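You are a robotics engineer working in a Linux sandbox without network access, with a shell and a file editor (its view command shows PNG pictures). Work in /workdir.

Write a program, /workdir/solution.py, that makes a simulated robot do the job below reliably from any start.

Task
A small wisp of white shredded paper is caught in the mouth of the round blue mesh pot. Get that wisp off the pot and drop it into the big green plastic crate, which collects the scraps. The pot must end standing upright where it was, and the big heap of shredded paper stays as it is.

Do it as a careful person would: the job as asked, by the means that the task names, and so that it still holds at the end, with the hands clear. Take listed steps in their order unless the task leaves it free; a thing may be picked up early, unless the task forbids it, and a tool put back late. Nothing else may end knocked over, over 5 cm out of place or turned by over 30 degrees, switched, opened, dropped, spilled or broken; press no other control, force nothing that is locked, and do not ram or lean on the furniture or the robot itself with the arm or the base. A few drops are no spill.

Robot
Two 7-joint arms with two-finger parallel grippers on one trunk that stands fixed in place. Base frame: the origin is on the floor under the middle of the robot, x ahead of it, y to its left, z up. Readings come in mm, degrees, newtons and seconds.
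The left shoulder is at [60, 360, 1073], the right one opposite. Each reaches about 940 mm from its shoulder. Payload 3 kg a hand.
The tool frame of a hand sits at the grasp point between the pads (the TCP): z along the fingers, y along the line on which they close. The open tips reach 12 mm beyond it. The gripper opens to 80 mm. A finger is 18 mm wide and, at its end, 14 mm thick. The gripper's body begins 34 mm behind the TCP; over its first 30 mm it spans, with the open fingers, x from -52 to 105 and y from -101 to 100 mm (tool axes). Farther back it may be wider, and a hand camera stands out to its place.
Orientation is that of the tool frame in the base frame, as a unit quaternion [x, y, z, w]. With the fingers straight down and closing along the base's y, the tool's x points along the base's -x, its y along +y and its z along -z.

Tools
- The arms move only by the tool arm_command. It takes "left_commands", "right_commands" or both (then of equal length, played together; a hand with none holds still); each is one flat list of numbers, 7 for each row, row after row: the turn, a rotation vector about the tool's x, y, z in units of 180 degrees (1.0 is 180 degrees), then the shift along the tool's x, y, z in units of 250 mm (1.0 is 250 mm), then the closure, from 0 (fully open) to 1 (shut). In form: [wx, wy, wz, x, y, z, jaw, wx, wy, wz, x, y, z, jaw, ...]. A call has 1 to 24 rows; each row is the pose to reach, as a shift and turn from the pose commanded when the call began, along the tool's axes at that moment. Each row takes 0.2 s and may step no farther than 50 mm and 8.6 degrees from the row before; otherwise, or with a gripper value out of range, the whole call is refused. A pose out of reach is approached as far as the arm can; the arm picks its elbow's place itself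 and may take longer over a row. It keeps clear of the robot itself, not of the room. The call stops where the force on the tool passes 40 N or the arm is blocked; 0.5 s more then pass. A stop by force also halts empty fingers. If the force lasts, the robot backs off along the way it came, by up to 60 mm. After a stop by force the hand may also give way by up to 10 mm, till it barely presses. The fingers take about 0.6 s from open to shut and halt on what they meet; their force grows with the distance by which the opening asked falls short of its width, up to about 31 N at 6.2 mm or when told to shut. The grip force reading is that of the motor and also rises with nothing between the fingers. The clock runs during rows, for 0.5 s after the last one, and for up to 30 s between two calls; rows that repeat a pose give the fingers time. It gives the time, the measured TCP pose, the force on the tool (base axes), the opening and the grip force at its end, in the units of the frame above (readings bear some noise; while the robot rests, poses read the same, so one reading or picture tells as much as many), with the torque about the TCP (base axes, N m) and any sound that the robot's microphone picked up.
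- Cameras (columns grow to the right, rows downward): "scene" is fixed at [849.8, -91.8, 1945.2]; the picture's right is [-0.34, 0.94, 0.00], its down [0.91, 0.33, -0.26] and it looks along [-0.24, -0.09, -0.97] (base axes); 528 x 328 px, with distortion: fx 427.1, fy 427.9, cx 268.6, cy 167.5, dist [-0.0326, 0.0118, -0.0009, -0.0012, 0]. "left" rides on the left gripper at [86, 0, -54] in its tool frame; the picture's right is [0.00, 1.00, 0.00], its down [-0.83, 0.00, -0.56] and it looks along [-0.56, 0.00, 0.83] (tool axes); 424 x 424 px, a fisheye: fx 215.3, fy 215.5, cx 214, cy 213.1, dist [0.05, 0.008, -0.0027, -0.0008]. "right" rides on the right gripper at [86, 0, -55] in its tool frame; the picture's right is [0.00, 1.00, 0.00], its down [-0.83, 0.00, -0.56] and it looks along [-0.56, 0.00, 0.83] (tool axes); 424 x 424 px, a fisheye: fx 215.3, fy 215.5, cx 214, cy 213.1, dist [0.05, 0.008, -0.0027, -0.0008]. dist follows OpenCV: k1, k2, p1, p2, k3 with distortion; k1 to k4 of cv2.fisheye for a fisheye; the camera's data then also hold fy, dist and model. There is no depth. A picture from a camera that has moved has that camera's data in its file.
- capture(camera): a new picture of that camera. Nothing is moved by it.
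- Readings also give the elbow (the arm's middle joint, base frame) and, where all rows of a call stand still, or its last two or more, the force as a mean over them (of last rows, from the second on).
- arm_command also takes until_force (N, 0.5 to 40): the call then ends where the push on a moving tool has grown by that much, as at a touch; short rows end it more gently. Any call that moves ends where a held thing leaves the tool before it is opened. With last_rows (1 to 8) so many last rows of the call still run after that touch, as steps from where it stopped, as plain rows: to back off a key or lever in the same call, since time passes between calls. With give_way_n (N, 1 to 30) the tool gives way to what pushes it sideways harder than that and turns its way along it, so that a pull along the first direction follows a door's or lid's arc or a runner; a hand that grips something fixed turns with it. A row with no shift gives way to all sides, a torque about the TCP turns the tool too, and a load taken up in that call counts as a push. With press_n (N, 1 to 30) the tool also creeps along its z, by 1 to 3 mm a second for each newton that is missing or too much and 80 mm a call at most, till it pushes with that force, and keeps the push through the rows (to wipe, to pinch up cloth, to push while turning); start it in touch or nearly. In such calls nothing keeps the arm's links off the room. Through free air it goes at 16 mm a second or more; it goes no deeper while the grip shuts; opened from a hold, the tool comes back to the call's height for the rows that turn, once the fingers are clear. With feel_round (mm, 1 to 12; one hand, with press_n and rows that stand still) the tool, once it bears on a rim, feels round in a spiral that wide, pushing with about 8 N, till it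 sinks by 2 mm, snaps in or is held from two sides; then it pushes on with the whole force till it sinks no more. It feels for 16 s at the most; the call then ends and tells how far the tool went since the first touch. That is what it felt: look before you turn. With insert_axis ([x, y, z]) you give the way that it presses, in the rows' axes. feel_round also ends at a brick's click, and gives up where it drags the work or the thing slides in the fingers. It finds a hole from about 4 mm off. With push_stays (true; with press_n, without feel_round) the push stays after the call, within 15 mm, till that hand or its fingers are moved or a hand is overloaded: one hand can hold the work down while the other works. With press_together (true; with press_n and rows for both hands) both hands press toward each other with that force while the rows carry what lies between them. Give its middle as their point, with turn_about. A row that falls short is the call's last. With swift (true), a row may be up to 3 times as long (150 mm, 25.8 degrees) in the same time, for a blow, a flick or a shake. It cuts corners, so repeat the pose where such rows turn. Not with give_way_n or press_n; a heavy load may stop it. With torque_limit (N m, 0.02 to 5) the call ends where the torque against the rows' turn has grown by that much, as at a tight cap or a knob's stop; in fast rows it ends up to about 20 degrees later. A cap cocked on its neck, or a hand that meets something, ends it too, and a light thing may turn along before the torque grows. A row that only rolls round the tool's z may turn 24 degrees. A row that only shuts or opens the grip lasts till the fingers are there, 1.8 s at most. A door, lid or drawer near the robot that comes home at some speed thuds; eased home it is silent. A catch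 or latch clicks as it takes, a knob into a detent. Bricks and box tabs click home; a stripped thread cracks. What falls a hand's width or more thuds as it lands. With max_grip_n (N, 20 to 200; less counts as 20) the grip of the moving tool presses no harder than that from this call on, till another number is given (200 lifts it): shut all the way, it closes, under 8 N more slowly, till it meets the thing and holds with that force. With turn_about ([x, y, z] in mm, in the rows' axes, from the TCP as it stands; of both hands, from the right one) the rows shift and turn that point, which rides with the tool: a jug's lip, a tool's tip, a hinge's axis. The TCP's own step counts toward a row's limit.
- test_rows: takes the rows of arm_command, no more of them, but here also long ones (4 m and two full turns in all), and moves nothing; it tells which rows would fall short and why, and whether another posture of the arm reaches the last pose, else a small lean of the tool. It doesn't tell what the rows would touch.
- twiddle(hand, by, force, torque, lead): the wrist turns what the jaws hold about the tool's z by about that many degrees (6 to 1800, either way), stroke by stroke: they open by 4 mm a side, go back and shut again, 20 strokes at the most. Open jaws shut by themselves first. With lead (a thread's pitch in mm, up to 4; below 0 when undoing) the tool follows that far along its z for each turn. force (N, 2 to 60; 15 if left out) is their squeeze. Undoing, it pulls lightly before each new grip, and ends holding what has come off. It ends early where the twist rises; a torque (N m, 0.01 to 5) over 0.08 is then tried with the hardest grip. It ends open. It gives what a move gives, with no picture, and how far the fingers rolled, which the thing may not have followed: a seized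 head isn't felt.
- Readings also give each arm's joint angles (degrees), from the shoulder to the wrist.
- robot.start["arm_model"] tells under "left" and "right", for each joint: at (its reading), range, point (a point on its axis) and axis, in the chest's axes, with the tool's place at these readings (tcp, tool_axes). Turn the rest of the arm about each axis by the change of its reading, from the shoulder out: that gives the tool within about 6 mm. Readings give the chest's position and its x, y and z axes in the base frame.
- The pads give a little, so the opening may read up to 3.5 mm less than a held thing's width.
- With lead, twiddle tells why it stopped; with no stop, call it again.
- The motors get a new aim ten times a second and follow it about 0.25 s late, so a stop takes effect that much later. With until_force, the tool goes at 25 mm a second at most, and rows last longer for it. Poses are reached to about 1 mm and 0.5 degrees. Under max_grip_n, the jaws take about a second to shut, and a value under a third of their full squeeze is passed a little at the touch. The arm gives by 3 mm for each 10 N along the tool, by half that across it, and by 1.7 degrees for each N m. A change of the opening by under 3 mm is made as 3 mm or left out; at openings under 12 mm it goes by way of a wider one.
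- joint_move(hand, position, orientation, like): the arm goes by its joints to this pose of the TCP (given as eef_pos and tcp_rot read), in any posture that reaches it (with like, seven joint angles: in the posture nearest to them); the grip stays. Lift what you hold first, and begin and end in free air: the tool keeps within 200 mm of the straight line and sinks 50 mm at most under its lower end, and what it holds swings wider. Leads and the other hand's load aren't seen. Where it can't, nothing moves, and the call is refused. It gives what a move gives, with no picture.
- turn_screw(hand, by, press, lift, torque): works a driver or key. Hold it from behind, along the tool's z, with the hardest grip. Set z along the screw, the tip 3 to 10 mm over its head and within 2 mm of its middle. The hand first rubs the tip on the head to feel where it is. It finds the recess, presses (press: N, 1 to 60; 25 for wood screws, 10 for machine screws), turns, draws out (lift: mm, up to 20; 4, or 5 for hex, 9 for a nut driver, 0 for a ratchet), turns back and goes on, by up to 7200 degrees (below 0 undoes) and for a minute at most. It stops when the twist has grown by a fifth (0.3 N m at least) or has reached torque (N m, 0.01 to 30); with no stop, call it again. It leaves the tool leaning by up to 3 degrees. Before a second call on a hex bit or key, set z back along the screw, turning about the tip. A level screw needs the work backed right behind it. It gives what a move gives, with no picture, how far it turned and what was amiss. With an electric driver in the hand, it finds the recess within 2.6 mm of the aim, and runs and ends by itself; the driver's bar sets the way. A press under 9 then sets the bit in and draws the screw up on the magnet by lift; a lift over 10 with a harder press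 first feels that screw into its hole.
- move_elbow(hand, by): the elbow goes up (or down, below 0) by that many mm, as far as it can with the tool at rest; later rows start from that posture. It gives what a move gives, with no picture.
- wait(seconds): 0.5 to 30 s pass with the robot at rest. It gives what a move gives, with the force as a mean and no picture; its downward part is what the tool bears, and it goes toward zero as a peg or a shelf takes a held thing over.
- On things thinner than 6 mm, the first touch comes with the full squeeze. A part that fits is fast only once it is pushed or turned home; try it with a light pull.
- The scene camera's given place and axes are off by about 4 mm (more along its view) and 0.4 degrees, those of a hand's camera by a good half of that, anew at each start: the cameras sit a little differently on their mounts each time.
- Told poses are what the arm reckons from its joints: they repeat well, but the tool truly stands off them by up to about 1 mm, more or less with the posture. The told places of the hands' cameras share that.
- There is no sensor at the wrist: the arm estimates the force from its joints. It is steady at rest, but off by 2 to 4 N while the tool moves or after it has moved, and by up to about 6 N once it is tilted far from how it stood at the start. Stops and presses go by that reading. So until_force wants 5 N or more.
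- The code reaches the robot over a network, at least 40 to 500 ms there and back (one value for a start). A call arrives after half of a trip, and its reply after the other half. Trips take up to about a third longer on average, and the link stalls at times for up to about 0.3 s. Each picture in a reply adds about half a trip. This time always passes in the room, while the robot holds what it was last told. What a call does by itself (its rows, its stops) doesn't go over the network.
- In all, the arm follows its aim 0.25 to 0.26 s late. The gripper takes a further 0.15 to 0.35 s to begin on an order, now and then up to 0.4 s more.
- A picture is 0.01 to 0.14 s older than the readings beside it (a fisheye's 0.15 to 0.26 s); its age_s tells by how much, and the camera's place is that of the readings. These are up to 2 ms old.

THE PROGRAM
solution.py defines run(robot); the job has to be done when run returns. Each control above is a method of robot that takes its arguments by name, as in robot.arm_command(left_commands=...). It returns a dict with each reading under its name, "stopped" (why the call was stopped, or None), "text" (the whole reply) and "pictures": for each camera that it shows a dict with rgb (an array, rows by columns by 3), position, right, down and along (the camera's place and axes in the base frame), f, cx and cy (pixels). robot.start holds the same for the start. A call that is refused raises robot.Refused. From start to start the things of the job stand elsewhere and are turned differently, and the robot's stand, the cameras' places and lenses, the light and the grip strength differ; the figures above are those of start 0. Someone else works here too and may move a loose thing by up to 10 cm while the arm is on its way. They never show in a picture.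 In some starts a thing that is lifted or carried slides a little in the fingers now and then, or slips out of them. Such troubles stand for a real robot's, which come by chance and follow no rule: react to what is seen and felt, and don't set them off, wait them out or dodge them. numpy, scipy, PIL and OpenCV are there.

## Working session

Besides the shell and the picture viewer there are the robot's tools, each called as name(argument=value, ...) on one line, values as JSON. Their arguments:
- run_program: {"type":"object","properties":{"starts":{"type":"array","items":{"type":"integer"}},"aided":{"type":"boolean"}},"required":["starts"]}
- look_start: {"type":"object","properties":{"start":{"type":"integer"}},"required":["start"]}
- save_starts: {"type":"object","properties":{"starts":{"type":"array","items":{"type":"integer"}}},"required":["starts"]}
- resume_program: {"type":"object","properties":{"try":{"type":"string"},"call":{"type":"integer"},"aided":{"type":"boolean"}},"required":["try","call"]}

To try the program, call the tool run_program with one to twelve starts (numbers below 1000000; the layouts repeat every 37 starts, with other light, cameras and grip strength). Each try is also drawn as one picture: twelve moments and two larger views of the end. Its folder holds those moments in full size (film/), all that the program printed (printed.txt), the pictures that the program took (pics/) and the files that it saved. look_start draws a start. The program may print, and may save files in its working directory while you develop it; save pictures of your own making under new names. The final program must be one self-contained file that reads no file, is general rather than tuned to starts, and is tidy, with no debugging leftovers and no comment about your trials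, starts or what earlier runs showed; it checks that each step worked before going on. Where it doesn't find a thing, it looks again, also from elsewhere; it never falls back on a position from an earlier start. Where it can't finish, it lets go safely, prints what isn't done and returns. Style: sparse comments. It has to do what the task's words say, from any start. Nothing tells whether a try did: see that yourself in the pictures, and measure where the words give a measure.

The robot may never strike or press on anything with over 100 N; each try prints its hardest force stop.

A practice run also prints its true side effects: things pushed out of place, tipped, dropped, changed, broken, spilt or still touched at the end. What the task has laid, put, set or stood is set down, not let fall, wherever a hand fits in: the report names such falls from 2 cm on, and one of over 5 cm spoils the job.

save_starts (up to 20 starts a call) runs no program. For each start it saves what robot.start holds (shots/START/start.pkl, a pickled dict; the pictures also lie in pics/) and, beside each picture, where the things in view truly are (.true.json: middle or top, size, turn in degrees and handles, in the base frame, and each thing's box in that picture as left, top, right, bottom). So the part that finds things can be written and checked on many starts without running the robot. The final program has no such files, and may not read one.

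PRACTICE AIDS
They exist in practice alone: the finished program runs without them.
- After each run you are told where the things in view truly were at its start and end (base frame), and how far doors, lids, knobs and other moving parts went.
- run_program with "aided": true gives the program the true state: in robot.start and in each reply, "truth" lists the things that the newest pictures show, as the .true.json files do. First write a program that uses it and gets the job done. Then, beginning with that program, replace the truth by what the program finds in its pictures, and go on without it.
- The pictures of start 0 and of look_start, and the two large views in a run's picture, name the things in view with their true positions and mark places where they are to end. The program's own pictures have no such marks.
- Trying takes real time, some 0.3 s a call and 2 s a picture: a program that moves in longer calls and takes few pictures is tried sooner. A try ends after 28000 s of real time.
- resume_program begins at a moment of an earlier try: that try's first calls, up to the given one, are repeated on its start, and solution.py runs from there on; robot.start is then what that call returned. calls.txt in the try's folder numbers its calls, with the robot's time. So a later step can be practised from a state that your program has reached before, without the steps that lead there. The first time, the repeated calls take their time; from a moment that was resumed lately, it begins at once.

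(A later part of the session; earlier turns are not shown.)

View /workdir/runs/028_start1018/film.png

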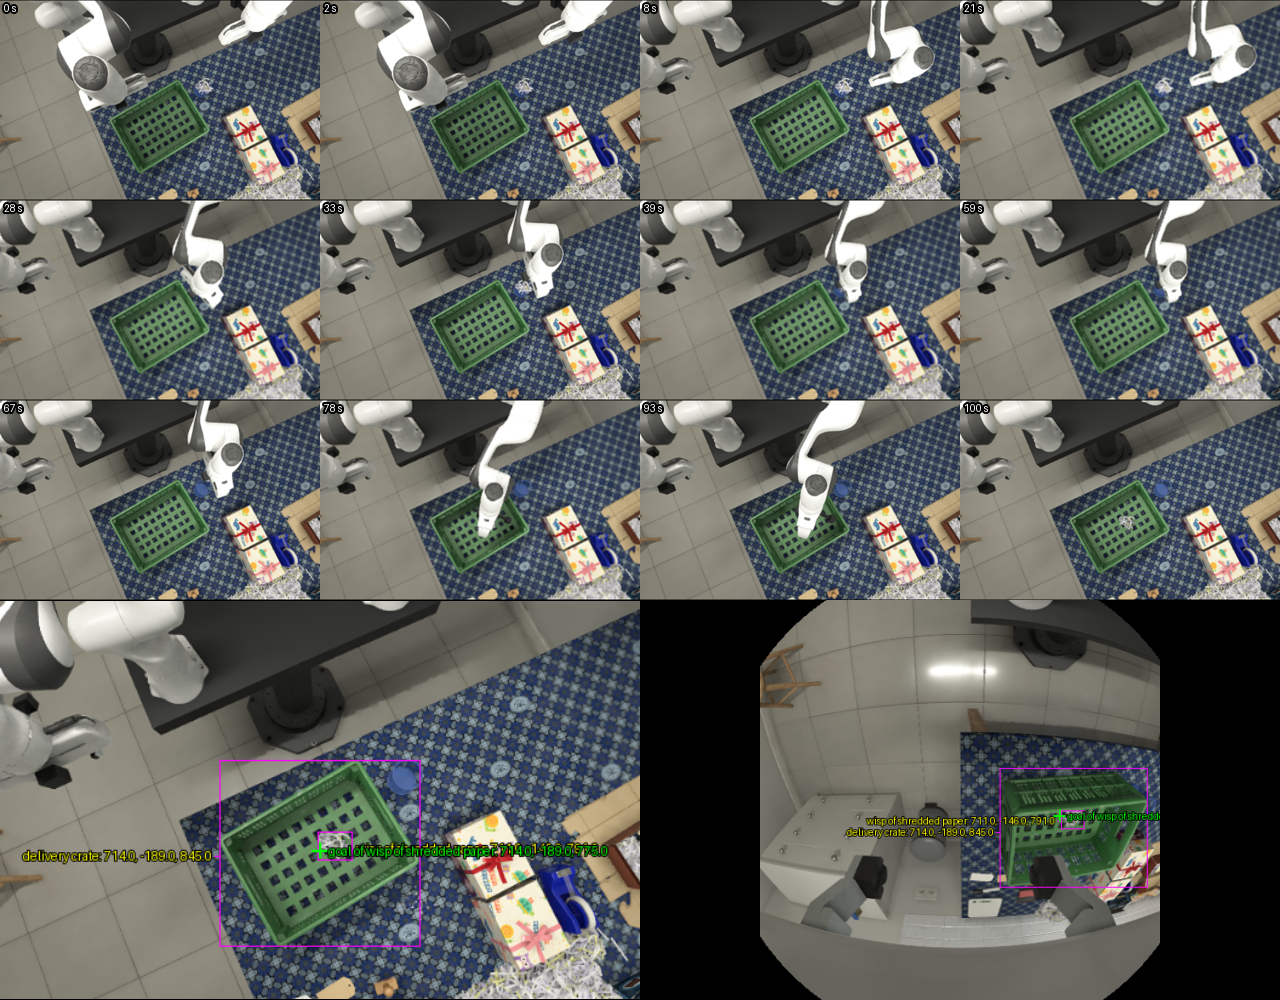

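View /workdir/runs/029_start1035/film.png

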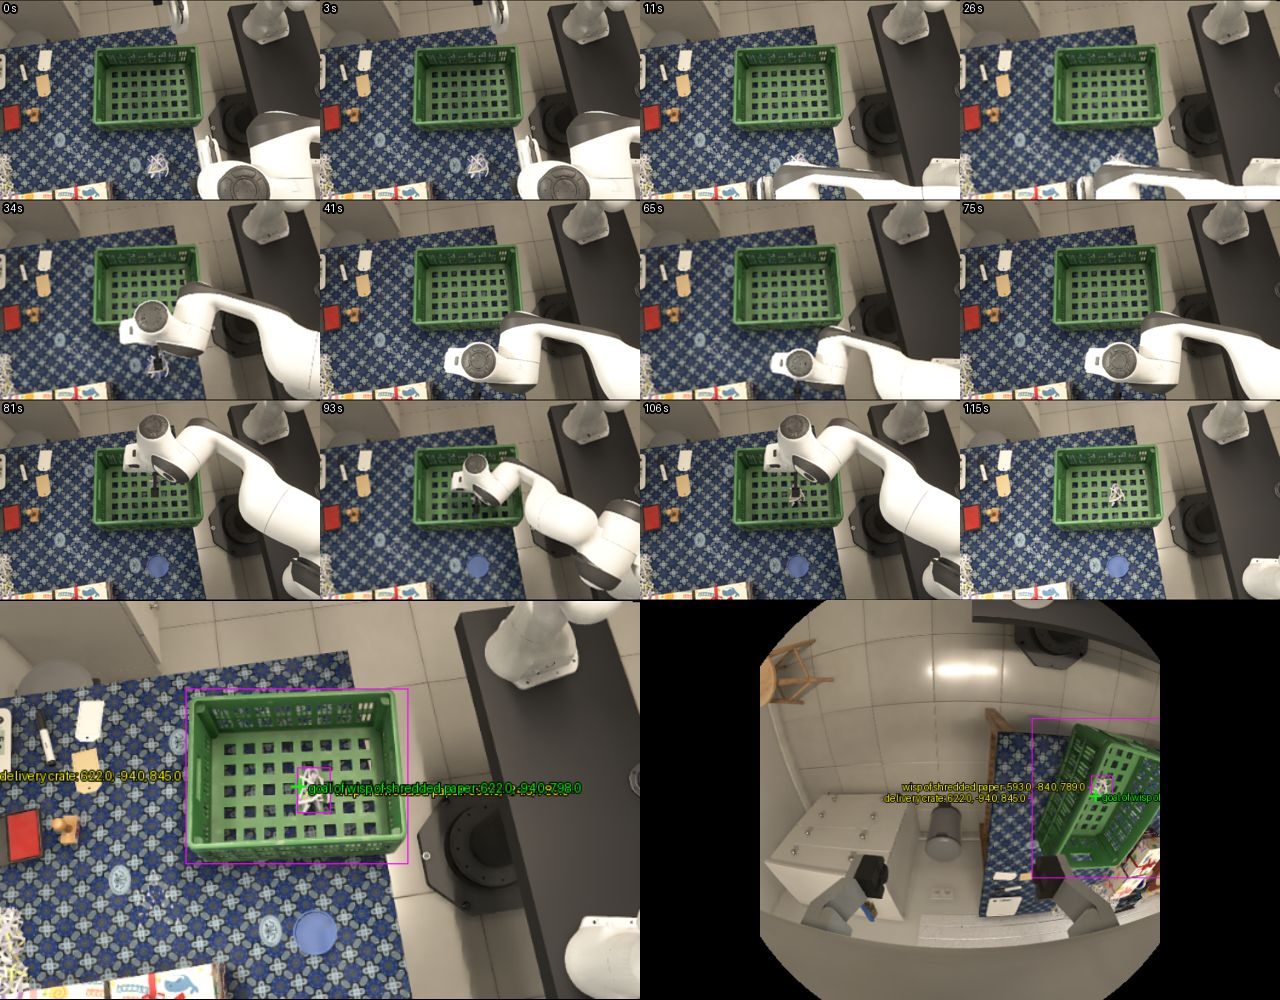

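run_program(starts=[1036])

```text
start 1036: the program ran to its end; ended at 105 s after 57 calls; force stops 0; side effects: none; picture: runs/030_start1036/film.png
truly, at the start (base frame, mm): wisp of shredded paper middle [680.0, 160.0, 865.0], turned -90.0 degrees; delivery crate middle [760.0, -242.0, 845.0], turned -65.0 degrees; pen pot middle [680.0, 160.0, 809.0], turned -90.0 degrees
truly, at the end (base frame, mm): wisp of shredded paper middle [765.0, -283.0, 789.0]; delivery crate middle [760.0, -242.0, 845.0], turned -65.0 degrees
truly, parts that move: upper blank right front tab turns from 90 (shut) to 0 (open) degrees: -0 at the start, -0 to -0 on the way, -0 at the end; lower blank right front tab turns from 90 (shut) to 0 (open) degrees: -0 at the start, -0 to -0 on the way, -0 at the end; tape roll turns from 0 (shut) to 360 (open) degrees: -0 at the start, -0 to -0 on the way, -0 at the end; upper blank right wall turns from 90 (shut) to 0 (open) degrees: 0 at the start, 0 to 0 on the way, 0 at the end; lower blank right wall turns from 90 (shut) to 0 (open) degrees: 0 at the start, 0 to 0 on the way, 0 at the end
Done: the wisp lies in the crate and the pot stands in its place.
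```

```bash
cd /workdir && ls && cat dev.py && ls runs | grep -E "start2[01][0-9]$"
```

```text
base.py
data.py
dev.py
draft1.py
main.py
main_v2.py
main_v3.py
mont.py
pics
runs
shots
show.py
solution.py
start0
t1.py
t10.py
t11.py
t12.py
t13.py
t14.py
t15.py
t16.py
t17.py
t18.py
t19.py
t2.py
t20.py
t21.py
t22.py
t23.py
t24.py
t25.py
t26.py
t27.pkl
t27.py
t28.py
t29.pkl
t29.py
t3.py
t30.py
t31.py
t4.py
t5.py
t6.py
t7.py
t8.py
t9.py
tab.py
v
x1.py
x2.py
x3.py
x4.py
x5.py
"""Wraps solution.py's text with logging; usage: python dev.py [extra.py] -> writes solution.py from main.py"""
import sys
src=open('main.py').read()
extra=open(sys.argv[1]).read() if len(sys.argv)>1 else ''
log='''
import time as _t
def _log(*a): open('log.txt','a').write(' '.join(str(x) for x in a)+'\\n')
np.set_printoptions(precision=1,suppress=True,linewidth=200)
def _fmt(x):
    if isinstance(x,Plan): return f'Plan({x.cost:.0f},{x.pos},{(x.rot*DOWN.inv()).as_euler("zyx",degrees=True)})'
    if isinstance(x,Wisp): return f'Wisp({x.centre})'
    if isinstance(x,Rotation): return str((x*DOWN.inv()).as_euler("zyx",degrees=True))
    if isinstance(x,Arm): return x.side
    if isinstance(x,View): return 'view'
    if isinstance(x,(list,tuple)): return '['+','.join(map(_fmt,x))+']'
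    return str(x)
def _wrap(cls,name):
    f=getattr(cls,name)
    def g(self,*a,**k):
        t=_t.process_time()
        try: r=f(self,*a,**k)
        except Exception as e:
            _log('  !!',name,repr(e)); raise
        ex=''
        if name in('look_round','feel_table') and self.crate: ex=f'crate {self.crate.centre} {self.crate.yaw:.1f} table {self.table:.1f} pot {self.pot}'
        if name=='track_pot': ex=f'pot {self.pot}'
        _log('  ',name,*map(_fmt,a),'->',_fmt(r),ex,f'{_t.process_time()-t:.1f}s'); return r
    setattr(cls,name,g)
for _n in 'look_round track_pot feel_table plan_free_spot plan_grasp plan_reach_in look_into_pot fish_out plan_drop examine nearby_wisps holding check_pot set_down'.split(): _wrap(Job,_n)
_sp=sight_pot
def sight_pot(*a):
    r=_sp(*a); _log('      sight_pot %.2f'%r[0],r[1]); return r
_read=Arm.read
def _r(self,reply):
    _read(self,reply); s=self.side
    _log(reply['time'],s,self.pos,_fmt(self.rot),'F',reply[s+'_contact_force'],'w',self.opening,reply.get('stopped') or '')
Arm.read=_r
'''
open('solution.py','w').write(src+log+extra)
015_start200
015_start201
015_start202
015_start203
015_start204
015_start205
015_start206
015_start207
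015_start208
015_start209
015_start210
015_start211
018_start201
019_start206
020_start211
021_start201
022_start206
023_start211
024_start200
024_start201
024_start202
024_start203
024_start204
024_start205
024_start206
024_start207
024_start208
024_start209
024_start210
024_start211
```

```bash
cd /workdir && for f in x1.py x2.py x3.py x4.py x5.py; do echo "=== $f"; cat $f; done; for d in runs/024_start2*; do echo "== $d"; cat $d/printed.txt; done
```

```text
=== x1.py

def run(robot):
    job=Job(robot); arm=job.arm
    T={t['name'][:3]:t for t in robot.start['truth']}
    job.find_pot_under_wisp(); job.use(arm); job.table=760.; c=np.array(T['wis']['centre'],float)
    pos=at_height(c,865.); rot=attitude(-90)
    job.travel(arm,pos,rot); arm.move(pos+66*UP,rot,step=15); job.view('left')
    arm.move(pos+11*UP,rot,step=5); job.view('left')
    arm.move(pos,rot,step=2); arm.grip(1.0,rows=2); print('opening',arm.opening)
    for h in (15,25,40,55):
        arm.move(pos+h*UP,step=4); r=robot.capture(camera='left'); print(h,[(t['centre'],t.get('tilt')) for t in r['truth'] if t['name'][:3]=='pen'])
    arm.move(pos,step=4); arm.grip(0.0); job.rise()
=== x2.py

_deliver=Job.deliver
def _d(self):
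    if not hasattr(self,'dropped'):
        self.dropped=True; arm=self.arm
        rng=np.random.default_rng(int(self.robot.start['left_eef_pos'][0]*10))
        u=unit(self.crate.centre-self.pot); line=self.pot+np.outer(np.arange(0,400,2),u)
        wall=2*np.argmax(self.crate.outside(line)<-7)
        kind=KINDS[rng.integers(len(KINDS))]
        dist={'pot':0,'table':max(wall/2,85),'wall':wall-55,'rim':wall,'edge':45}[kind]
        arm.move(at_height(self.pot+u*dist,arm.pos[2]),step=25)
        arm.play([(arm.pos,arm.rot,0.0)]*4); arm.play([(arm.pos,arm.rot,1.0)]*2)
        t=[t for c in('left','scene') for t in self.robot.capture(camera=c).get('truth',[]) if t['name'][:3]=='wis']
        print('DROP',kind,dist,wall,t[0]['centre'] if t else None); _log('DROP',kind,t[:1])
    return _deliver(self)
Job.deliver=_d
KINDS=['pot','table','wall','rim','edge']
=== x3.py

def run(robot):
    L,R=Arm(robot,'left'),Arm(robot,'right')
    L.move(np.array([520.,200,1200]),attitude(0))
    R.move(np.array([520.,-260,1230]),attitude(0))
    R.move(np.array([520.,-200,1200]),attitude(90))
    R.move(np.array([520.,-110,1180]),attitude(90,56,90))
    L.move(np.array([520.,80,1105]),attitude(0))
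    import pickle; out=[]
    for yaw,jaw in ((0,0),(-90,0),(-90,0.5),(-90,1),(-45,0),(45,0),(90,0)):
        try: L.move(L.pos,attitude(yaw)); L.grip(float(jaw))
        except Setback as e: print(e)
        p=robot.capture(camera='right')['pictures']['right']; print(yaw,L.pos,L.rot.as_quat())
        out.append((dict(p),L.pos,L.rot.as_quat(),L.opening))
    pickle.dump(out,open('hand.pkl','wb'))
=== x4.py

def run(robot):
    arm=Arm(robot,'left'); arm.jaw=1.0
    def T():
        return {t['name'][:3]:t for c in('left','scene') for t in robot.capture(camera=c).get('truth',[])}
    t=T(); pot=np.round(np.array(t['wis']['centre']),-1); print(t['wis'],pot)
    arm.move(at_height(pot,arm.pos[2]),step=25)
    for k,(yaw,w,z) in enumerate(((-90,34,846.),(-45,28,838.),(0,24,830.),(45,24,830.),(-90,24,830.))):
        rot=attitude(yaw); arm.move(at_height(pot,930.),rot,step=25); arm.grip(1-w/80); o=arm.opening
        try: arm.move(at_height(pot,z),rot,step=4,until_force=8)
        except Setback as e: print(e,arm.pos)
        robot.capture(camera='left')
        arm.grip(1.0,rows=2); o2=arm.opening
        for zz in (900.,990.):
            try: arm.move(at_height(pot,zz),step=4)
            except Setback as e: print(e,arm.pos)
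            robot.capture(camera='left')
        t=T(); print(yaw,o,o2,arm.opening,t['wis']['centre'],t['wis']['top_z'],t.get('pen',{}).get('centre'),t.get('pen',{}).get('tilt'))
        if t['wis']['centre'][2]>900: break
=== x5.py

def _kind(job):
    k=int(round(job.robot.start['left_eef_pos'][0]*10))
    return KINDS[k%len(KINDS)], direction(k*37.0)
_pk=Job.pick
def _p(self,w):
    kind,u=_kind(self)
    if kind=='pot' and not hasattr(self,'spoofed'):
        self.spoofed=1; d=u*(25+int(abs(u[0])*1000)%70); print('SPOOF pot',d)
        self.pot=self.pot+d; w=Wisp(w.centre+np.append(d,0),w.footprint+d)
    return _pk(self,w)
Job.pick=_p
def _hv(self,plan,*a,_h=Job.hover):
    kind,u=_kind(self)
    if kind=='crate' and plan==self.plan_drop and not hasattr(self,'spoofed'):
        self.spoofed=1; self.crate=Crate(*(self.crate.centre+u*100),self.crate.yaw+20,self.table); print('SPOOF crate',u*100)
    return _h(self,plan,*a)
Job.hover=_hv
_ca=Job.choose_arm
def _c(self,centre):
    if _kind(self)[0]=='right' and not hasattr(self,'spoofed'): self.spoofed=1; print('RIGHT'); return self.use(self.arms[1])
    return _ca(self,centre)
Job.choose_arm=_c
KINDS=['pot','right','crate','crate','pot','right']
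== runs/024_start200
DROP edge 45 276 [697.0, 87.0, 779.0]
Trying again: the wisp slipped out of the fingers
Trying again: the fingers came up empty
Trying again: the fingers came up empty
Done: the wisp lies in the crate and the pot stands in its place.
== runs/024_start201
DROP edge 45 344 [731.0, 163.0, 808.0]
Trying again: the wisp slipped out of the fingers
Trying again: the left hand stopped in row 7 (left hand): the held thing left the tool
Trying again: the left hand stopped in row 3 (left hand): the held thing left the tool
Done: the wisp lies in the crate and the pot stands in its place.
== runs/024_start202
DROP pot 0 204 [678.0, 159.0, 851.0]
Trying again: the wisp slipped out of the fingers
Trying again: the wisp is not seen where it was
Trying again: the wisp is not seen where it was
Trying again: the pot came along with the wisp
Trying again: the hand has no room to take the wisp
Trying again: the wisp is not seen where it was
Trying again: the wisp is not seen where it was
Trying again: the wisp is not seen where it was
Not done: the wisp is not in the crate
== runs/024_start203
DROP table 111.0 222 [743.0, 82.0, 774.0]
Trying again: the wisp slipped out of the fingers
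Trying again: the fingers came up empty
Trying again: the fingers came up empty
Trying again: the fingers came up empty
Trying again: the fingers came up empty
Trying again: the fingers came up empty
Trying again: the fingers came up empty
Trying again: the fingers came up empty
Not done: the wisp is not in the crate
== runs/024_start204
DROP wall 65 120 [718.0, 79.0, 780.0]
Trying again: the wisp slipped out of the fingers
Done: the wisp lies in the crate and the pot stands in its place.
== runs/024_start205
DROP rim 98 98 [688.0, 118.0, 792.0]
Trying again: the wisp slipped out of the fingers
Trying again: the hand has no room to take the wisp
Trying again: the hand has no room to take the wisp
Trying again: the hand has no room to take the wisp
Trying again: the hand has no room to take the wisp
Trying again: the hand has no room to take the wisp
Trying again: the hand has no room to take the wisp
Trying again: the hand has no room to take the wisp
Not done: the wisp is not in the crate
== runs/024_start206
DROP edge 45 150 [757.0, 79.0, 774.0]
Trying again: the wisp slipped out of the fingers
Trying again: the hand has no room to take the wisp
Trying again: the hand has no room to take the wisp
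Trying again: the hand has no room to take the wisp
Trying again: the hand has no room to take the wisp
Trying again: the hand has no room to take the wisp
Trying again: the hand has no room to take the wisp
Trying again: the hand has no room to take the wisp
Not done: the wisp is not in the crate
== runs/024_start207
DROP table 85 140 [640.0, 131.0, 793.0]
Trying again: the wisp slipped out of the fingers
Trying again: the hand has no room to take the wisp
Trying again: the hand has no room to take the wisp
Trying again: the hand has no room to take the wisp
Trying again: the hand has no room to take the wisp
Trying again: the hand has no room to take the wisp
Trying again: the hand has no room to take the wisp
Trying again: the hand has no room to take the wisp
Not done: the wisp is not in the crate
== runs/024_start208
DROP rim 278 278 [680.0, -106.0, 792.0]
Trying again: the wisp slipped out of the fingers
Done: the wisp lies in the crate and the pot stands in its place.
== runs/024_start209
DROP rim 206 206 [626.0, 85.0, 774.0]
Trying again: the wisp slipped out of the fingers
Done: the wisp lies in the crate and the pot stands in its place.
== runs/024_start210
DROP edge 45 106 [745.0, 73.0, 779.0]
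Trying again: the wisp slipped out of the fingers
Trying again: the hand has no room to take the wisp
Trying again: the hand has no room to take the wisp
Trying again: the hand has no room to take the wisp
Trying again: the hand has no room to take the wisp
Trying again: the hand has no room to take the wisp
Trying again: the hand has no room to take the wisp
Trying again: the hand has no room to take the wisp
Not done: the wisp is not in the crate
== runs/024_start211
DROP edge 45 200 [709.0, 84.0, 785.0]
Trying again: the wisp slipped out of the fingers
Trying again: the fingers came up empty
Trying again: the wisp is not seen where it was
Trying again: the wisp is not seen where it was
Done: the wisp lies in the crate and the pot stands in its place.
```

```bash
cd /workdir && diff <(head -n 840 runs/024_start200/solution.py) main.py | head -150; tail -n 45 runs/024_start200/solution.py
```

```text
15a16,18
> WISP_ON_POT, WISP_IN_CRATE, WISP_ON_TABLE = 108, 35, 20  # its height over the table
> WISP_HANGS = 70
> 
17d19
< ARM_RANGE = 900
19,23c21,23
< WRIST_BACK, WRIST_ASIDE, WRIST_REACH = 207, 88, 705
< WISP_ON_POT, WISP_IN_CRATE, WISP_ON_TABLE = 108, 35, 20
< MARGIN = 20
< RIM_GAP = 5.5
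< WISP_HANGS = 70
---
> ARM_RANGE, WRIST_REACH, WRIST_BACK, WRIST_ASIDE = 900, 705, 207, 88
> MARGIN, RIM_GAP = 20, 5.5
> JAW_IN_POT = 0.65
24a25,29
> 
> CLOTH_TINT = np.exp([0.0, 0.14, 0.37])
> PAPER_WARMTH = -0.11  # log of red over blue
> POT_GLIMPSED, POT_PARTLY_SEEN, POT_SEEN, POT_WHOLLY_SEEN = 0.25, 0.7, 0.95, 1.35  # scores of sight_pot
> 
27,28d31
< CLOTH_TINT = np.exp([0.0, 0.14, 0.37])
< PAPER_WARMTH = -0.11
31c34
< Sighting = namedtuple("Sighting", "centre blobs")
---
> Sighting = namedtuple("Sighting", "centre blob")
82a86,89
> def cheapest(plans):
>     return min(plans, key=lambda plan: plan.cost, default=None)
> 
> 
88a96,99
> def turn_between(a, b):
>     return np.degrees((a.inv() * b).magnitude())
> 
> 
210c221
<     points = []
---
>     sightings = []
215,216c226,228
<                 points.append(meeting_point([blob for blob in blobs if could_be_wisp(blob, point)] + [a, b]))
<     unpaired = [blob for blob in blobs if blob.ragged and not any(could_be_wisp(blob, point) for point in points)]
---
>                 agreeing = [blob for blob in blobs if could_be_wisp(blob, point)]
>                 sightings.append(Sighting(meeting_point(agreeing), agreeing[0]))
>     unpaired = [blob for blob in blobs if not any(could_be_wisp(blob, centre) for centre, _ in sightings)]
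219,225c231,237
<         if could_be_wisp(blob, point) and not any(view.shows(view.no_paper, point) for view in views):
<             points.append(point)
<     found = []
<     for point in points:
<         if all(np.linalg.norm(point - other.centre) > 45 for other in found):
<             found.append(Sighting(point, [blob for blob in blobs if could_be_wisp(blob, point)]))
<     return found
---
>         if blob.ragged and could_be_wisp(blob, point) and not any(view.shows(view.no_paper, point) for view in views):
>             sightings.append(Sighting(point, blob))
>     distinct = []
>     for sighting in sightings:
>         if all(np.linalg.norm(sighting.centre - other.centre) > 45 for other in distinct):
>             distinct.append(sighting)
>     return distinct
373c385
<         turn = 10 * np.degrees((path[:-1].inv() * path[1:]).magnitude().max())
---
>         turn = 10 * turn_between(path[:-1], path[1:]).max()
382,383c394,395
<             if stopped or np.linalg.norm(self.pos - end) > 5 or (self.rot.inv() * turned).magnitude() > 0.025:
<                 raise Setback(f"the {self.side} hand " + (stopped or "fell short").split(";")[0])
---
>             if stopped or np.linalg.norm(self.pos - end) > 5 or turn_between(self.rot, turned) > 1.5:
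>                 raise Setback((stopped or f"the {self.side} hand fell short").split(";")[0])
396,403c408,412
< class Job:
<     def __init__(self, robot):
<         self.robot = robot
<         self.arms = [Arm(robot, "left"), Arm(robot, "right")]
<         self.arm = self.arms[0]
<         self.white = {name: white_level(picture["rgb"]) for name, picture in robot.start["pictures"].items()}
<         self.crate = self.table = self.pot = self.pot_home = self.last_place = None
<         self.table_felt = False
---
> class Layout:
>     """What is known of the table, and the poses that fit into it."""
> 
>     def __init__(self):
>         self.crate = self.table = self.pot = None
407,430c416,417
<     def view(self, camera):
<         picture = self.robot.capture(camera=camera)["pictures"][camera]
<         if camera not in self.white:
<             self.white[camera] = white_level(picture["rgb"])
<         return View(picture, self.white[camera])
< 
<     def look_round(self):
<         """New pictures from all cameras; renews the crate's place and tells whether it was seen."""
<         self.views = [self.view(camera) for camera in ("scene", "left", "right")]
<         crate = sight_crate(self.views, self.table)
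<         if crate:
<             self.crate, self.table = crate, crate.table
<         if self.pot is not None:
<             self.track_pot(self.views)
<         return crate is not None
< 
<     def track_pot(self, views, at_least=0.95):
<         """Renew the pot's place from those views that are near enough; tells whether it was seen."""
<         near = [view for view in views if np.linalg.norm(view.eye - at_height(self.pot, self.table)) < 450]
<         sure, middle = max((sight_pot(view, self.pot, self.table, 130) for view in near),
<                            key=lambda found: found[0], default=(0, None))
<         if sure > at_least:
<             self.pot = middle
<         return sure > at_least
---
>     def at_pot_height(self, point):
>         return abs(point[2] - self.table - WISP_ON_POT) < 40
432,441c419,420
<     def outlooks(self):
<         """Look from here, then with the arms out of the way, then from several places over the table."""
<         yield self.look_round()
<         for arm in self.arms:
<             self.park(arm)
<         yield self.look_round()
<         for x, y in ((520, 200), (520, -200), (680, 50), (680, -200), (620, 400)):
<             self.use(self.arms[y < 0])
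<             self.travel(self.arm, np.array([x, y, self.arm.shoulder[2] + 100]), attitude(0))
<             yield self.look_round()
---
>     def in_pot(self, point):
>         return apart(point, self.pot) < POT_RADIUS - 10 and point[2] < self.table + POT_HEIGHT + 2
450,465d428
<     def travel(self, arm, pos, rot, step=35):
<         """Up, across and, if pos is higher than that, on to it; ends above anything lower."""
<         safe = max(self.safe_height(arm, turned) for turned in blend(arm.rot, rot, np.linspace(0, 1, 5)))
<         if arm.pos[2] < safe - 5:
<             arm.move(at_height(arm.pos, safe), step=20)
<         arm.move(at_height(pos, max(pos[2], safe)), rot, step)
< 
<     def park(self, arm):
<         place = arm.shoulder + [340, 160 * np.sign(arm.shoulder[1]), 150]
<         if np.linalg.norm(arm.pos - place) > 10:
<             self.travel(arm, place, attitude(0))
< 
<     def use(self, arm):
<         self.arm = arm
<         self.park(self.arms[arm is self.arms[0]])
< 
    if isinstance(x,Plan): return f'Plan({x.cost:.0f},{x.pos},{(x.rot*DOWN.inv()).as_euler("zyx",degrees=True)})'
    if isinstance(x,Wisp): return f'Wisp({x.centre})'
    if isinstance(x,Rotation): return str((x*DOWN.inv()).as_euler("zyx",degrees=True))
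    if isinstance(x,Arm): return x.side
    if isinstance(x,View): return 'view'
    if isinstance(x,(list,tuple)): return '['+','.join(map(_fmt,x))+']'
    return str(x)
def _wrap(cls,name):
    f=getattr(cls,name)
    def g(self,*a,**k):
        t=_t.process_time()
        try: r=f(self,*a,**k)
        except Exception as e:
            _log('  !!',name,repr(e)); raise
        ex=''
        if name in('look_round','feel_table') and self.crate: ex=f'crate {self.crate.centre} {self.crate.yaw:.1f} table {self.table:.1f} pot {self.pot}'
        if name=='track_pot': ex=f'pot {self.pot}'
        _log('  ',name,*map(_fmt,a),'->',_fmt(r),ex,f'{_t.process_time()-t:.1f}s'); return r
    setattr(cls,name,g)
for _n in 'look_round track_pot feel_table free_spot plan_grasp plan_reach_in look_into_pot fish_out plan_drop examine nearby_wisps holding check_pot set_down'.split(): _wrap(Job,_n)
_sp=sight_pot
def sight_pot(*a):
    r=_sp(*a); _log('      sight_pot %.2f'%r[0],r[1]); return r
_read=Arm.read
def _r(self,reply):
    _read(self,reply); s=self.side
    _log(reply['time'],s,self.pos,_fmt(self.rot),'F',reply[s+'_contact_force'],'w',self.opening,reply.get('stopped') or '')
Arm.read=_r

_deliver=Job.deliver
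def _d(self):
    if not hasattr(self,'dropped'):
        self.dropped=True; arm=self.arm
        rng=np.random.default_rng(int(self.robot.start['left_eef_pos'][0]*10))
        u=unit(self.crate.centre-self.pot); line=self.pot+np.outer(np.arange(0,400,2),u)
        wall=2*np.argmax(self.crate.outside(line)<-7)
        kind=KINDS[rng.integers(len(KINDS))]
        dist={'pot':0,'table':max(wall/2,85),'wall':wall-55,'rim':wall,'edge':45}[kind]
        arm.move(at_height(self.pot+u*dist,arm.pos[2]),step=25)
        arm.play([(arm.pos,arm.rot,0.0)]*4); arm.play([(arm.pos,arm.rot,1.0)]*2)
        t=[t for c in('left','scene') for t in self.robot.capture(camera=c).get('truth',[]) if t['name'][:3]=='wis']
        print('DROP',kind,dist,wall,t[0]['centre'] if t else None); _log('DROP',kind,t[:1])
    return _deliver(self)
Job.deliver=_d
KINDS=['pot','table','wall','rim','edge']
```

```bash
cd /workdir && python dev.py x2.py && tail -n 5 solution.py
```

```text
        t=[t for c in('left','scene') for t in self.robot.capture(camera=c).get('truth',[]) if t['name'][:3]=='wis']
        print('DROP',kind,dist,wall,t[0]['centre'] if t else None); _log('DROP',kind,t[:1])
    return _deliver(self)
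Job.deliver=_d
KINDS=['pot','table','wall','rim','edge']
```

run_program(starts=[200,201,202,203,204,205,206,207,208,209,210,211], aided=true)

```text
start 200: the program ran to its end; ended at 195 s after 108 calls; force stops 0; side effects: none; picture: runs/031_start200/film.png
truly, at the start (base frame, mm): wisp of shredded paper middle [680.0, 160.0, 865.0], turned -90.0 degrees; delivery crate middle [649.0, -306.0, 845.0], turned 79.0 degrees; pen pot middle [680.0, 160.0, 809.0], turned -90.0 degrees
truly, at the end (base frame, mm): wisp of shredded paper middle [697.0, -282.0, 791.0]; delivery crate middle [649.0, -306.0, 845.0], turned 79.0 degrees
truly, parts that move: upper blank right front tab turns from 90 (shut) to 0 (open) degrees: -0 at the start, -0 to -0 on the way, -0 at the end; lower blank right front tab turns from 90 (shut) to 0 (open) degrees: -0 at the start, -0 to -0 on the way, -0 at the end; tape roll turns from 0 (shut) to 360 (open) degrees: -0 at the start, -0 to -0 on the way, -0 at the end; upper blank right wall turns from 90 (shut) to 0 (open) degrees: 0 at the start, 0 to 0 on the way, 0 at the end
DROP edge 45 276 [686.0, 75.0, 782.0]
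Done: the wisp lies in the crate and the pot stands in its place.

start 201: the program ran to its end; ended at 158 s after 99 calls; force stops 0; side effects: none; picture: runs/031_start201/film.png
truly, at the start (base frame, mm): wisp of shredded paper middle [730.0, 160.0, 865.0], turned -90.0 degrees; delivery crate middle [745.0, -325.0, 845.0], turned 167.0 degrees; pen pot middle [730.0, 160.0, 809.0], turned -90.0 degrees
truly, at the end (base frame, mm): wisp of shredded paper middle [618.0, -308.0, 785.0]; delivery crate middle [745.0, -325.0, 845.0], turned 167.0 degrees
truly, parts that move: upper blank right front tab turns from 90 (shut) to 0 (open) degrees: -0 at the start, -0 to -0 on the way, -0 at the end; lower blank right front tab turns from 90 (shut) to 0 (open) degrees: -0 at the start, -0 to -0 on the way, -0 at the end; tape roll turns from 0 (shut) to 360 (open) degrees: -0 at the start, -0 to -0 on the way, -0 at the end; upper blank right wall turns from 90 (shut) to 0 (open) degrees: 0 at the start, 0 to 0 on the way, 0 at the end
DROP edge 45 344 [775.0, 46.0, 774.0]
Done: the wisp lies in the crate and the pot stands in its place.

start 202: the program ran to its end; ended at 198 s after 123 calls; force stops 0; side effects: none; picture: runs/031_start202/film.png
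truly, at the start (base frame, mm): wisp of shredded paper middle [680.0, 160.0, 865.0], turned -90.0 degrees; delivery crate middle [704.0, -277.0, 845.0], turned 131.0 degrees; pen pot middle [680.0, 160.0, 809.0], turned -90.0 degrees
truly, at the end (base frame, mm): wisp of shredded paper middle [703.0, -161.0, 787.0]; delivery crate middle [704.0, -277.0, 845.0], turned 131.0 degrees
truly, parts that move: upper blank right front tab turns from 90 (shut) to 0 (open) degrees: -0 at the start, -0 to -0 on the way, -0 at the end; lower blank right front tab turns from 90 (shut) to 0 (open) degrees: -0 at the start, -0 to -0 on the way, -0 at the end; tape roll turns from 0 (shut) to 360 (open) degrees: -0 at the start, -0 to -0 on the way, -0 at the end; upper blank right wall turns from 90 (shut) to 0 (open) degrees: 0 at the start, 0 to 0 on the way, 0 at the end
DROP pot 0 204 [668.0, 178.0, 871.0]
Setback: the fingers came up empty
Done: the wisp lies in the crate and the pot stands in its place.

start 203: the program ran to its end; ended at 155 s after 99 calls; force stops 0; side effects: none; picture: runs/031_start203/film.png
truly, at the start (base frame, mm): wisp of shredded paper middle [730.0, 160.0, 865.0], turned -90.0 degrees; delivery crate middle [779.0, -201.0, 845.0], turned 21.0 degrees
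truly, at the end (base frame, mm): wisp of shredded paper middle [777.0, -256.0, 793.0]; delivery crate middle [779.0, -201.0, 845.0], turned 21.0 degrees
truly, parts that move: upper blank right front tab turns from 90 (shut) to 0 (open) degrees: -0 at the start, -0 to -0 on the way, -0 at the end; lower blank right front tab turns from 90 (shut) to 0 (open) degrees: -0 at the start, -0 to -0 on the way, -0 at the end; upper blank right wall turns from 90 (shut) to 0 (open) degrees: 0 at the start, 0 to 0 on the way, 0 at the end; tape roll turns from 0 (shut) to 360 (open) degrees: -0 at the start, -0 to -0 on the way, -0 at the end
DROP table 111.0 222 [725.0, 15.0, 776.0]
Done: the wisp lies in the crate and the pot stands in its place.

start 204: the program ran to its end; ended at 170 s after 126 calls; force stops 0; side effects: none; picture: runs/031_start204/film.png
truly, at the start (base frame, mm): wisp of shredded paper middle [630.0, 110.0, 865.0], turned -90.0 degrees; delivery crate middle [714.0, -189.0, 845.0], turned 95.0 degrees; pen pot middle [630.0, 110.0, 809.0], turned -90.0 degrees; gift with a red bow middle [910.0, 207.0, 859.0], turned -89.0 degrees
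truly, at the end (base frame, mm): wisp of shredded paper middle [719.0, 42.0, 779.0]; delivery crate middle [714.0, -189.0, 845.0], turned 95.0 degrees; pen pot middle [630.0, 110.0, 809.0], turned -90.0 degrees; gift with a red bow middle [910.0, 207.0, 859.0], turned -89.0 degrees; maroon gift middle [911.0, 209.0, 792.0], turned -90.0 degrees; gift with a pink bow middle [1103.0, 205.0, 859.0], turned -91.0 degrees
truly, parts that move: upper blank right front tab turns from 90 (shut) to 0 (open) degrees: -0 at the start, -0 to -0 on the way, -0 at the end; lower blank right front tab turns from 90 (shut) to 0 (open) degrees: -0 at the start, -0 to -0 on the way, -0 at the end; upper blank right wall turns from 90 (shut) to 0 (open) degrees: 0 at the start, 0 to 0 on the way, 0 at the end; upper blank front wall turns from 90 (shut) to 0 (open) degrees: 0 at the start, 0 to 0 on the way, 0 at the end
DROP wall 65 120 [719.0, 42.0, 779.0]
Setback: the wisp slipped out of the fingers
Setback: the hand has no room there
Setback: the hand has no room there
Setback: the hand has no room there
Setback: the hand has no room there
Setback: the hand has no room there
Setback: the hand has no room there
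Setback: the hand has no room there
Not done: the wisp has not been seen to reach the crate

start 205: the program ran to its end; ended at 161 s after 131 calls; force stops 0; side effects: none; picture: runs/031_start205/film.png
truly, at the start (base frame, mm): wisp of shredded paper middle [630.0, 160.0, 865.0], turned -90.0 degrees; delivery crate middle [633.0, -134.0, 845.0], turned 100.0 degrees; pen pot middle [630.0, 160.0, 809.0], turned -90.0 degrees
truly, at the end (base frame, mm): wisp of shredded paper middle [554.0, 117.0, 775.0]; delivery crate middle [633.0, -134.0, 845.0], turned 100.0 degrees; pen pot middle [630.0, 160.0, 809.0], turned -90.0 degrees; gift with a red bow middle [910.0, 257.0, 859.0], turned -89.0 degrees
truly, parts that move: upper blank right front tab turns from 90 (shut) to 0 (open) degrees: -0 at the start, -0 to -0 on the way, -0 at the end; lower blank right front tab turns from 90 (shut) to 0 (open) degrees: -0 at the start, -0 to -0 on the way, -0 at the end; tape roll turns from 0 (shut) to 360 (open) degrees: -0 at the start, -0 to -0 on the way, -0 at the end; upper blank right wall turns from 90 (shut) to 0 (open) degrees: 0 at the start, 0 to 0 on the way, 0 at the end
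DROP rim 98 98 [554.0, 117.0, 775.0]
Setback: the wisp slipped out of the fingers
Setback: the hand has no room there
Setback: the hand has no room there
Setback: the hand has no room there
Setback: the hand has no room there
Setback: the hand has no room there
Setback: the hand has no room there
Setback: the hand has no room there
Not done: the wisp has not been seen to reach the crate

start 206: the program ran to its end; ended at 178 s after 128 calls; force stops 0; side effects: none; picture: runs/031_start206/film.png
truly, at the start (base frame, mm): wisp of shredded paper middle [680.0, 160.0, 865.0], turned -90.0 degrees; delivery crate middle [730.0, -203.0, 845.0], turned -123.0 degrees; pen pot middle [680.0, 160.0, 809.0], turned -90.0 degrees
truly, at the end (base frame, mm): wisp of shredded paper middle [735.0, 108.0, 781.0]; delivery crate middle [730.0, -203.0, 845.0], turned -123.0 degrees; pen pot middle [680.0, 160.0, 809.0], turned -90.0 degrees; gift with a red bow middle [960.0, 257.0, 859.0], turned -89.0 degrees; maroon gift middle [961.0, 259.0, 792.0], turned -91.0 degrees
truly, parts that move: upper blank right front tab turns from 90 (shut) to 0 (open) degrees: -0 at the start, -0 to -0 on the way, -0 at the end; lower blank right front tab turns from 90 (shut) to 0 (open) degrees: -0 at the start, -0 to -0 on the way, -0 at the end; tape roll turns from 0 (shut) to 360 (open) degrees: -0 at the start, -0 to -0 on the way, -0 at the end; upper blank right wall turns from 90 (shut) to 0 (open) degrees: 0 at the start, 0 to 0 on the way, 0 at the end
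DROP edge 45 150 [735.0, 108.0, 781.0]
Setback: the hand has no room there
Setback: the hand has no room there
Setback: the hand has no room there
Setback: the hand has no room there
Setback: the hand has no room there
Setback: the hand has no room there
Setback: the hand has no room there
Not done: the wisp has not been seen to reach the crate

start 207: the program ran to its end; ended at 161 s after 133 calls; force stops 0; side effects: none; picture: runs/031_start207/film.png
truly, at the start (base frame, mm): wisp of shredded paper middle [680.0, 210.0, 865.0], turned -90.0 degrees; delivery crate middle [721.0, -101.0, 845.0], turned -29.0 degrees; pen pot middle [680.0, 210.0, 809.0], turned -90.0 degrees
truly, at the end (base frame, mm): wisp of shredded paper middle [757.0, 111.0, 775.0]; delivery crate middle [721.0, -101.0, 845.0], turned -29.0 degrees; pen pot middle [680.0, 210.0, 809.0], turned -90.0 degrees; gift with a red bow middle [960.0, 307.0, 859.0], turned -89.0 degrees; maroon gift middle [961.0, 309.0, 792.0], turned -91.0 degrees
truly, parts that move: upper blank right front tab turns from 90 (shut) to 0 (open) degrees: -0 at the start, -0 to -0 on the way, -0 at the end; lower blank right front tab turns from 90 (shut) to 0 (open) degrees: -0 at the start, -0 to -0 on the way, -0 at the end; tape roll turns from 0 (shut) to 360 (open) degrees: -0 at the start, -0 to -0 on the way, -0 at the end; upper blank right wall turns from 90 (shut) to 0 (open) degrees: 0 at the start, 0 to 0 on the way, 0 at the end
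DROP table 85 140 [757.0, 111.0, 775.0]
Setback: the wisp slipped out of the fingers
Setback: the hand has no room there
Setback: the hand has no room there
Setback: the hand has no room there
Setback: the hand has no room there
Setback: the hand has no room there
Setback: the hand has no room there
Setback: the hand has no room there
Not done: the wisp has not been seen to reach the crate

start 208: the program ran to its end; ended at 94 s after 61 calls; force stops 0; side effects: none; picture: runs/031_start208/film.png
truly, at the start (base frame, mm): wisp of shredded paper middle [630.0, 210.0, 865.0], turned -90.0 degrees; delivery crate middle [657.0, -208.0, 845.0], turned -157.0 degrees; pen pot middle [630.0, 210.0, 809.0], turned -90.0 degrees
truly, at the end (base frame, mm): wisp of shredded paper middle [735.0, -112.0, 787.0]; delivery crate middle [657.0, -208.0, 845.0], turned -157.0 degrees
truly, parts that move: upper blank right front tab turns from 90 (shut) to 0 (open) degrees: -0 at the start, -0 to -0 on the way, -0 at the end; lower blank right front tab turns from 90 (shut) to 0 (open) degrees: -0 at the start, -0 to -0 on the way, -0 at the end; tape roll turns from 0 (shut) to 360 (open) degrees: -0 at the start, -0 to -0 on the way, -0 at the end; upper blank right wall turns from 90 (shut) to 0 (open) degrees: 0 at the start, 0 to 0 on the way, 0 at the end
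DROP rim 278 278 [735.0, -112.0, 787.0]
Setback: the wisp slipped out of the fingers
Done: the wisp lies in the crate and the pot stands in its place.

start 209: the program ran to its end; ended at 231 s after 107 calls; force stops 0; side effects: none; picture: runs/031_start209/film.png
truly, at the start (base frame, mm): wisp of shredded paper middle [680.0, 160.0, 865.0], turned -90.0 degrees; delivery crate middle [703.0, -193.0, 845.0], turned 22.0 degrees
truly, at the end (base frame, mm): wisp of shredded paper middle [671.0, -247.0, 793.0]; delivery crate middle [703.0, -193.0, 845.0], turned 22.0 degrees
truly, parts that move: upper blank right front tab turns from 90 (shut) to 0 (open) degrees: -0 at the start, -0 to -0 on the way, -0 at the end; lower blank right front tab turns from 90 (shut) to 0 (open) degrees: -0 at the start, -0 to -0 on the way, -0 at the end; tape roll turns from 0 (shut) to 360 (open) degrees: -0 at the start, -0 to -0 on the way, -0 at the end; upper blank right wall turns from 90 (shut) to 0 (open) degrees: 0 at the start, 0 to 0 on the way, 0 at the end
DROP rim 206 206 [670.0, -1.0, 780.0]
Done: the wisp lies in the crate and the pot stands in its place.

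start 210: the program ran to its end; ended at 218 s after 138 calls; force stops 0; side effects: none; picture: runs/031_start210/film.png
truly, at the start (base frame, mm): wisp of shredded paper middle [680.0, 160.0, 865.0], turned -90.0 degrees; delivery crate middle [731.0, -110.0, 845.0], turned -22.0 degrees; pen pot middle [680.0, 160.0, 809.0], turned -90.0 degrees
truly, at the end (base frame, mm): wisp of shredded paper middle [749.0, 73.0, 779.0]; delivery crate middle [731.0, -110.0, 845.0], turned -22.0 degrees; pen pot middle [680.0, 160.0, 809.0], turned -90.0 degrees; gift with a red bow middle [960.0, 257.0, 859.0], turned -89.0 degrees; maroon gift middle [961.0, 259.0, 792.0], turned -91.0 degrees
truly, parts that move: upper blank right front tab turns from 90 (shut) to 0 (open) degrees: -0 at the start, -0 to -0 on the way, -0 at the end; lower blank right front tab turns from 90 (shut) to 0 (open) degrees: -0 at the start, -0 to -0 on the way, -0 at the end; tape roll turns from 0 (shut) to 360 (open) degrees: -0 at the start, -0 to -0 on the way, -0 at the end; upper blank right wall turns from 90 (shut) to 0 (open) degrees: 0 at the start, 0 to 0 on the way, 0 at the end; lower blank right wall turns from 90 (shut) to 0 (open) degrees: 0 at the start, 0 to 0 on the way, 0 at the end
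DROP edge 45 106 [749.0, 73.0, 779.0]
Setback: the wisp slipped out of the fingers
Setback: the hand has no room there
Setback: the hand has no room there
Setback: the hand has no room there
Setback: the hand has no room there
Setback: the hand has no room there
Setback: the hand has no room there
Setback: the hand has no room there
Not done: the wisp has not been seen to reach the crate

start 211: the program ran to its end; ended at 177 s after 99 calls; force stops 0; side effects: none; picture: runs/031_start211/film.png
truly, at the start (base frame, mm): wisp of shredded paper middle [680.0, 160.0, 865.0], turned -90.0 degrees; delivery crate middle [685.0, -271.0, 845.0], turned -126.0 degrees; pen pot middle [680.0, 160.0, 809.0], turned -90.0 degrees
truly, at the end (base frame, mm): wisp of shredded paper middle [760.0, -246.0, 792.0]; delivery crate middle [685.0, -271.0, 845.0], turned -126.0 degrees
truly, parts that move: upper blank right front tab turns from 90 (shut) to 0 (open) degrees: -0 at the start, -0 to -0 on the way, -0 at the end; lower blank right front tab turns from 90 (shut) to 0 (open) degrees: -0 at the start, -0 to -0 on the way, -0 at the end; tape roll turns from 0 (shut) to 360 (open) degrees: -0 at the start, -0 to -0 on the way, -0 at the end; upper blank right wall turns from 90 (shut) to 0 (open) degrees: 0 at the start, 0 to 0 on the way, 0 at the end
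DROP edge 45 200 [681.0, 150.0, 872.0]
Done: the wisp lies in the crate and the pot stands in its place.
```

```bash
cd /workdir && cp main.py solution.py && md5sum solution.py
```

```text
7138479efe4832b8864f13ff276b7a96  solution.py
```

```bash
cd /workdir && cat data.py | head -40; ls shots | head -50 | tr '\n' ' '; echo; for s in 204 205 206 207 210; do echo == $s; grep -E "plan_grasp|examine|track_pot" runs/031_start$s/log.txt | tail -n 5; done; nproc
```

```text
import pickle,glob,re,numpy as np,cv2
def runs(pat='runs/00[567]_*'):
    return sorted(glob.glob(pat),key=lambda d:int(d.split('start')[-1]))
def load(d):
    o=pickle.load(open(d+'/out.pkl','rb')); V={}; T={}
    for x in o:
        for t in x.get('truth',[]): T[t['name'][:3]]=t
        for c,p in x['pictures'].items():
            V[x['tag'],c]=dict(p,truth=dict(T))
    return V
def shot(s):
    import json
    d=pickle.load(open(f'shots/{s}/start.pkl','rb')); T={}
    for c in ['scene','left','right']:
        for t in json.load(open(f'shots/{s}/pics/000_{c}.true.json'))['things']: T[t['name'][:3]]=t
    return d,T
def project(c,P):
    d=np.asarray(P,float)-c['position']; x,y,z=d@c['right'],d@c['down'],d@c['along']; k=c['dist']
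    if c['model']=='fisheye':
        r=np.hypot(x,y)+1e-9; t=np.arctan2(r,z); t2=t*t
        s=t*(1+t2*(k[0]+t2*(k[1]+t2*(k[2]+t2*k[3]))))/r; u,v=x*s,y*s
    else:
        x,y=x/z,y/z; r2=x*x+y*y; s=1+r2*(k[0]+r2*(k[1]+r2*k[4]))
        u=x*s+2*k[2]*x*y+k[3]*(r2+2*x*x); v=y*s+k[2]*(r2+2*y*y)+2*k[3]*x*y
    return np.stack([c['f']*u+c['cx'],c['fy']*v+c['cy']],-1)
def crop(c,P,half=110,n=120):
    d=np.array(P)-c['position']; d/=np.linalg.norm(d); a=np.cross(c['down'],d); a/=np.linalg.norm(a); b=np.cross(d,a)
    g=np.linspace(-half,half,n); uv=project(c,np.array(P)+g[None,:,None]*a+g[:,None,None]*b).astype(np.float32)
    return cv2.remap(c['rgb'],uv[...,0],uv[...,1],cv2.INTER_LINEAR)
def pics(d):
    import json,os
    out=[]
    for f in sorted(glob.glob(d+'/pics/*.png')):
        p=json.load(open(f[:-4]+'.json')); p['rgb']=cv2.imread(f)[...,::-1].copy(); p['name']=os.path.basename(f)[:-4]; p['cam']=p['name'][4:]; out.append(p)
    return out
def truth(d): return shot(int(d.split('start')[-1])%37)[1]
def views(d):
    import main as S
    P=pics(d); W={p['cam']:S.white_level(p['rgb']) for p in P[:3]}; V=[]
    for p in P:
0 1 10 11 12 13 14 15 16 17 18 19 2 20 21 22 23 24 25 26 27 28 29 3 30 31 32 33 34 35 36 37 38 39 4 5 5000 5001 5002 5003 5004 5005 5006 5007 5008 5009 5010 5011 5012 5013 
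== 204
   plan_grasp right Wisp([717.9  45.6 780.5]) -> None  0.5s
   track_pot [view,view,view] -> True pot [630.3 108.3] 0.2s
   track_pot [view,view] -> True pot [630.3 107.3] 0.3s
   examine [717.9  45.6 780.5] -> Wisp([718.   46.8 784.3])  1.0s
   plan_grasp left Wisp([718.   46.8 784.3]) -> None  0.3s
== 205
   plan_grasp right Wisp([549.7 115.7 778.3]) -> Plan(2482,[533.1 130.1 777.4],[133.1 -26.4 -25.4])  0.3s
   track_pot [view,view,view] -> False pot [629.8 158.1] 0.2s
   track_pot [view,view] -> True pot [630.8 158.1] 0.3s
   examine [549.7 115.7 778.3] -> Wisp([551.2 115.6 775.9])  1.4s
   plan_grasp right Wisp([551.2 115.6 775.9]) -> None  0.4s
== 206
   plan_grasp right Wisp([733.2 105.7 780.2]) -> None  0.3s
   track_pot [view,view,view] -> True pot [680.  158.6] 0.1s
   track_pot [view,view] -> True pot [682.  155.6] 0.3s
   examine [733.2 105.7 780.2] -> Wisp([733.6 106.5 781.7])  1.0s
   plan_grasp left Wisp([733.6 106.5 781.7]) -> None  0.3s
== 207
   plan_grasp right Wisp([758.3 115.  780.6]) -> None  0.4s
   track_pot [view,view,view] -> True pot [680.7 212.5] 0.1s
   track_pot [view,view] -> True pot [680.7 212.5] 0.3s
   examine [758.3 115.  780.6] -> Wisp([759.3 114.1 778.1])  0.9s
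   plan_grasp left Wisp([759.3 114.1 778.1]) -> None  0.3s
== 210
   plan_grasp right Wisp([749.9  72.7 779.9]) -> None  0.3s
   track_pot [view,view,view] -> True pot [683.9 158.8] 0.2s
   track_pot [view,view] -> True pot [684.9 158.8] 0.3s
   examine [749.9  72.7 779.9] -> Wisp([750.8  71.6 777.7])  1.1s
   plan_grasp left Wisp([750.8  71.6 777.7]) -> None  0.4s
2
```

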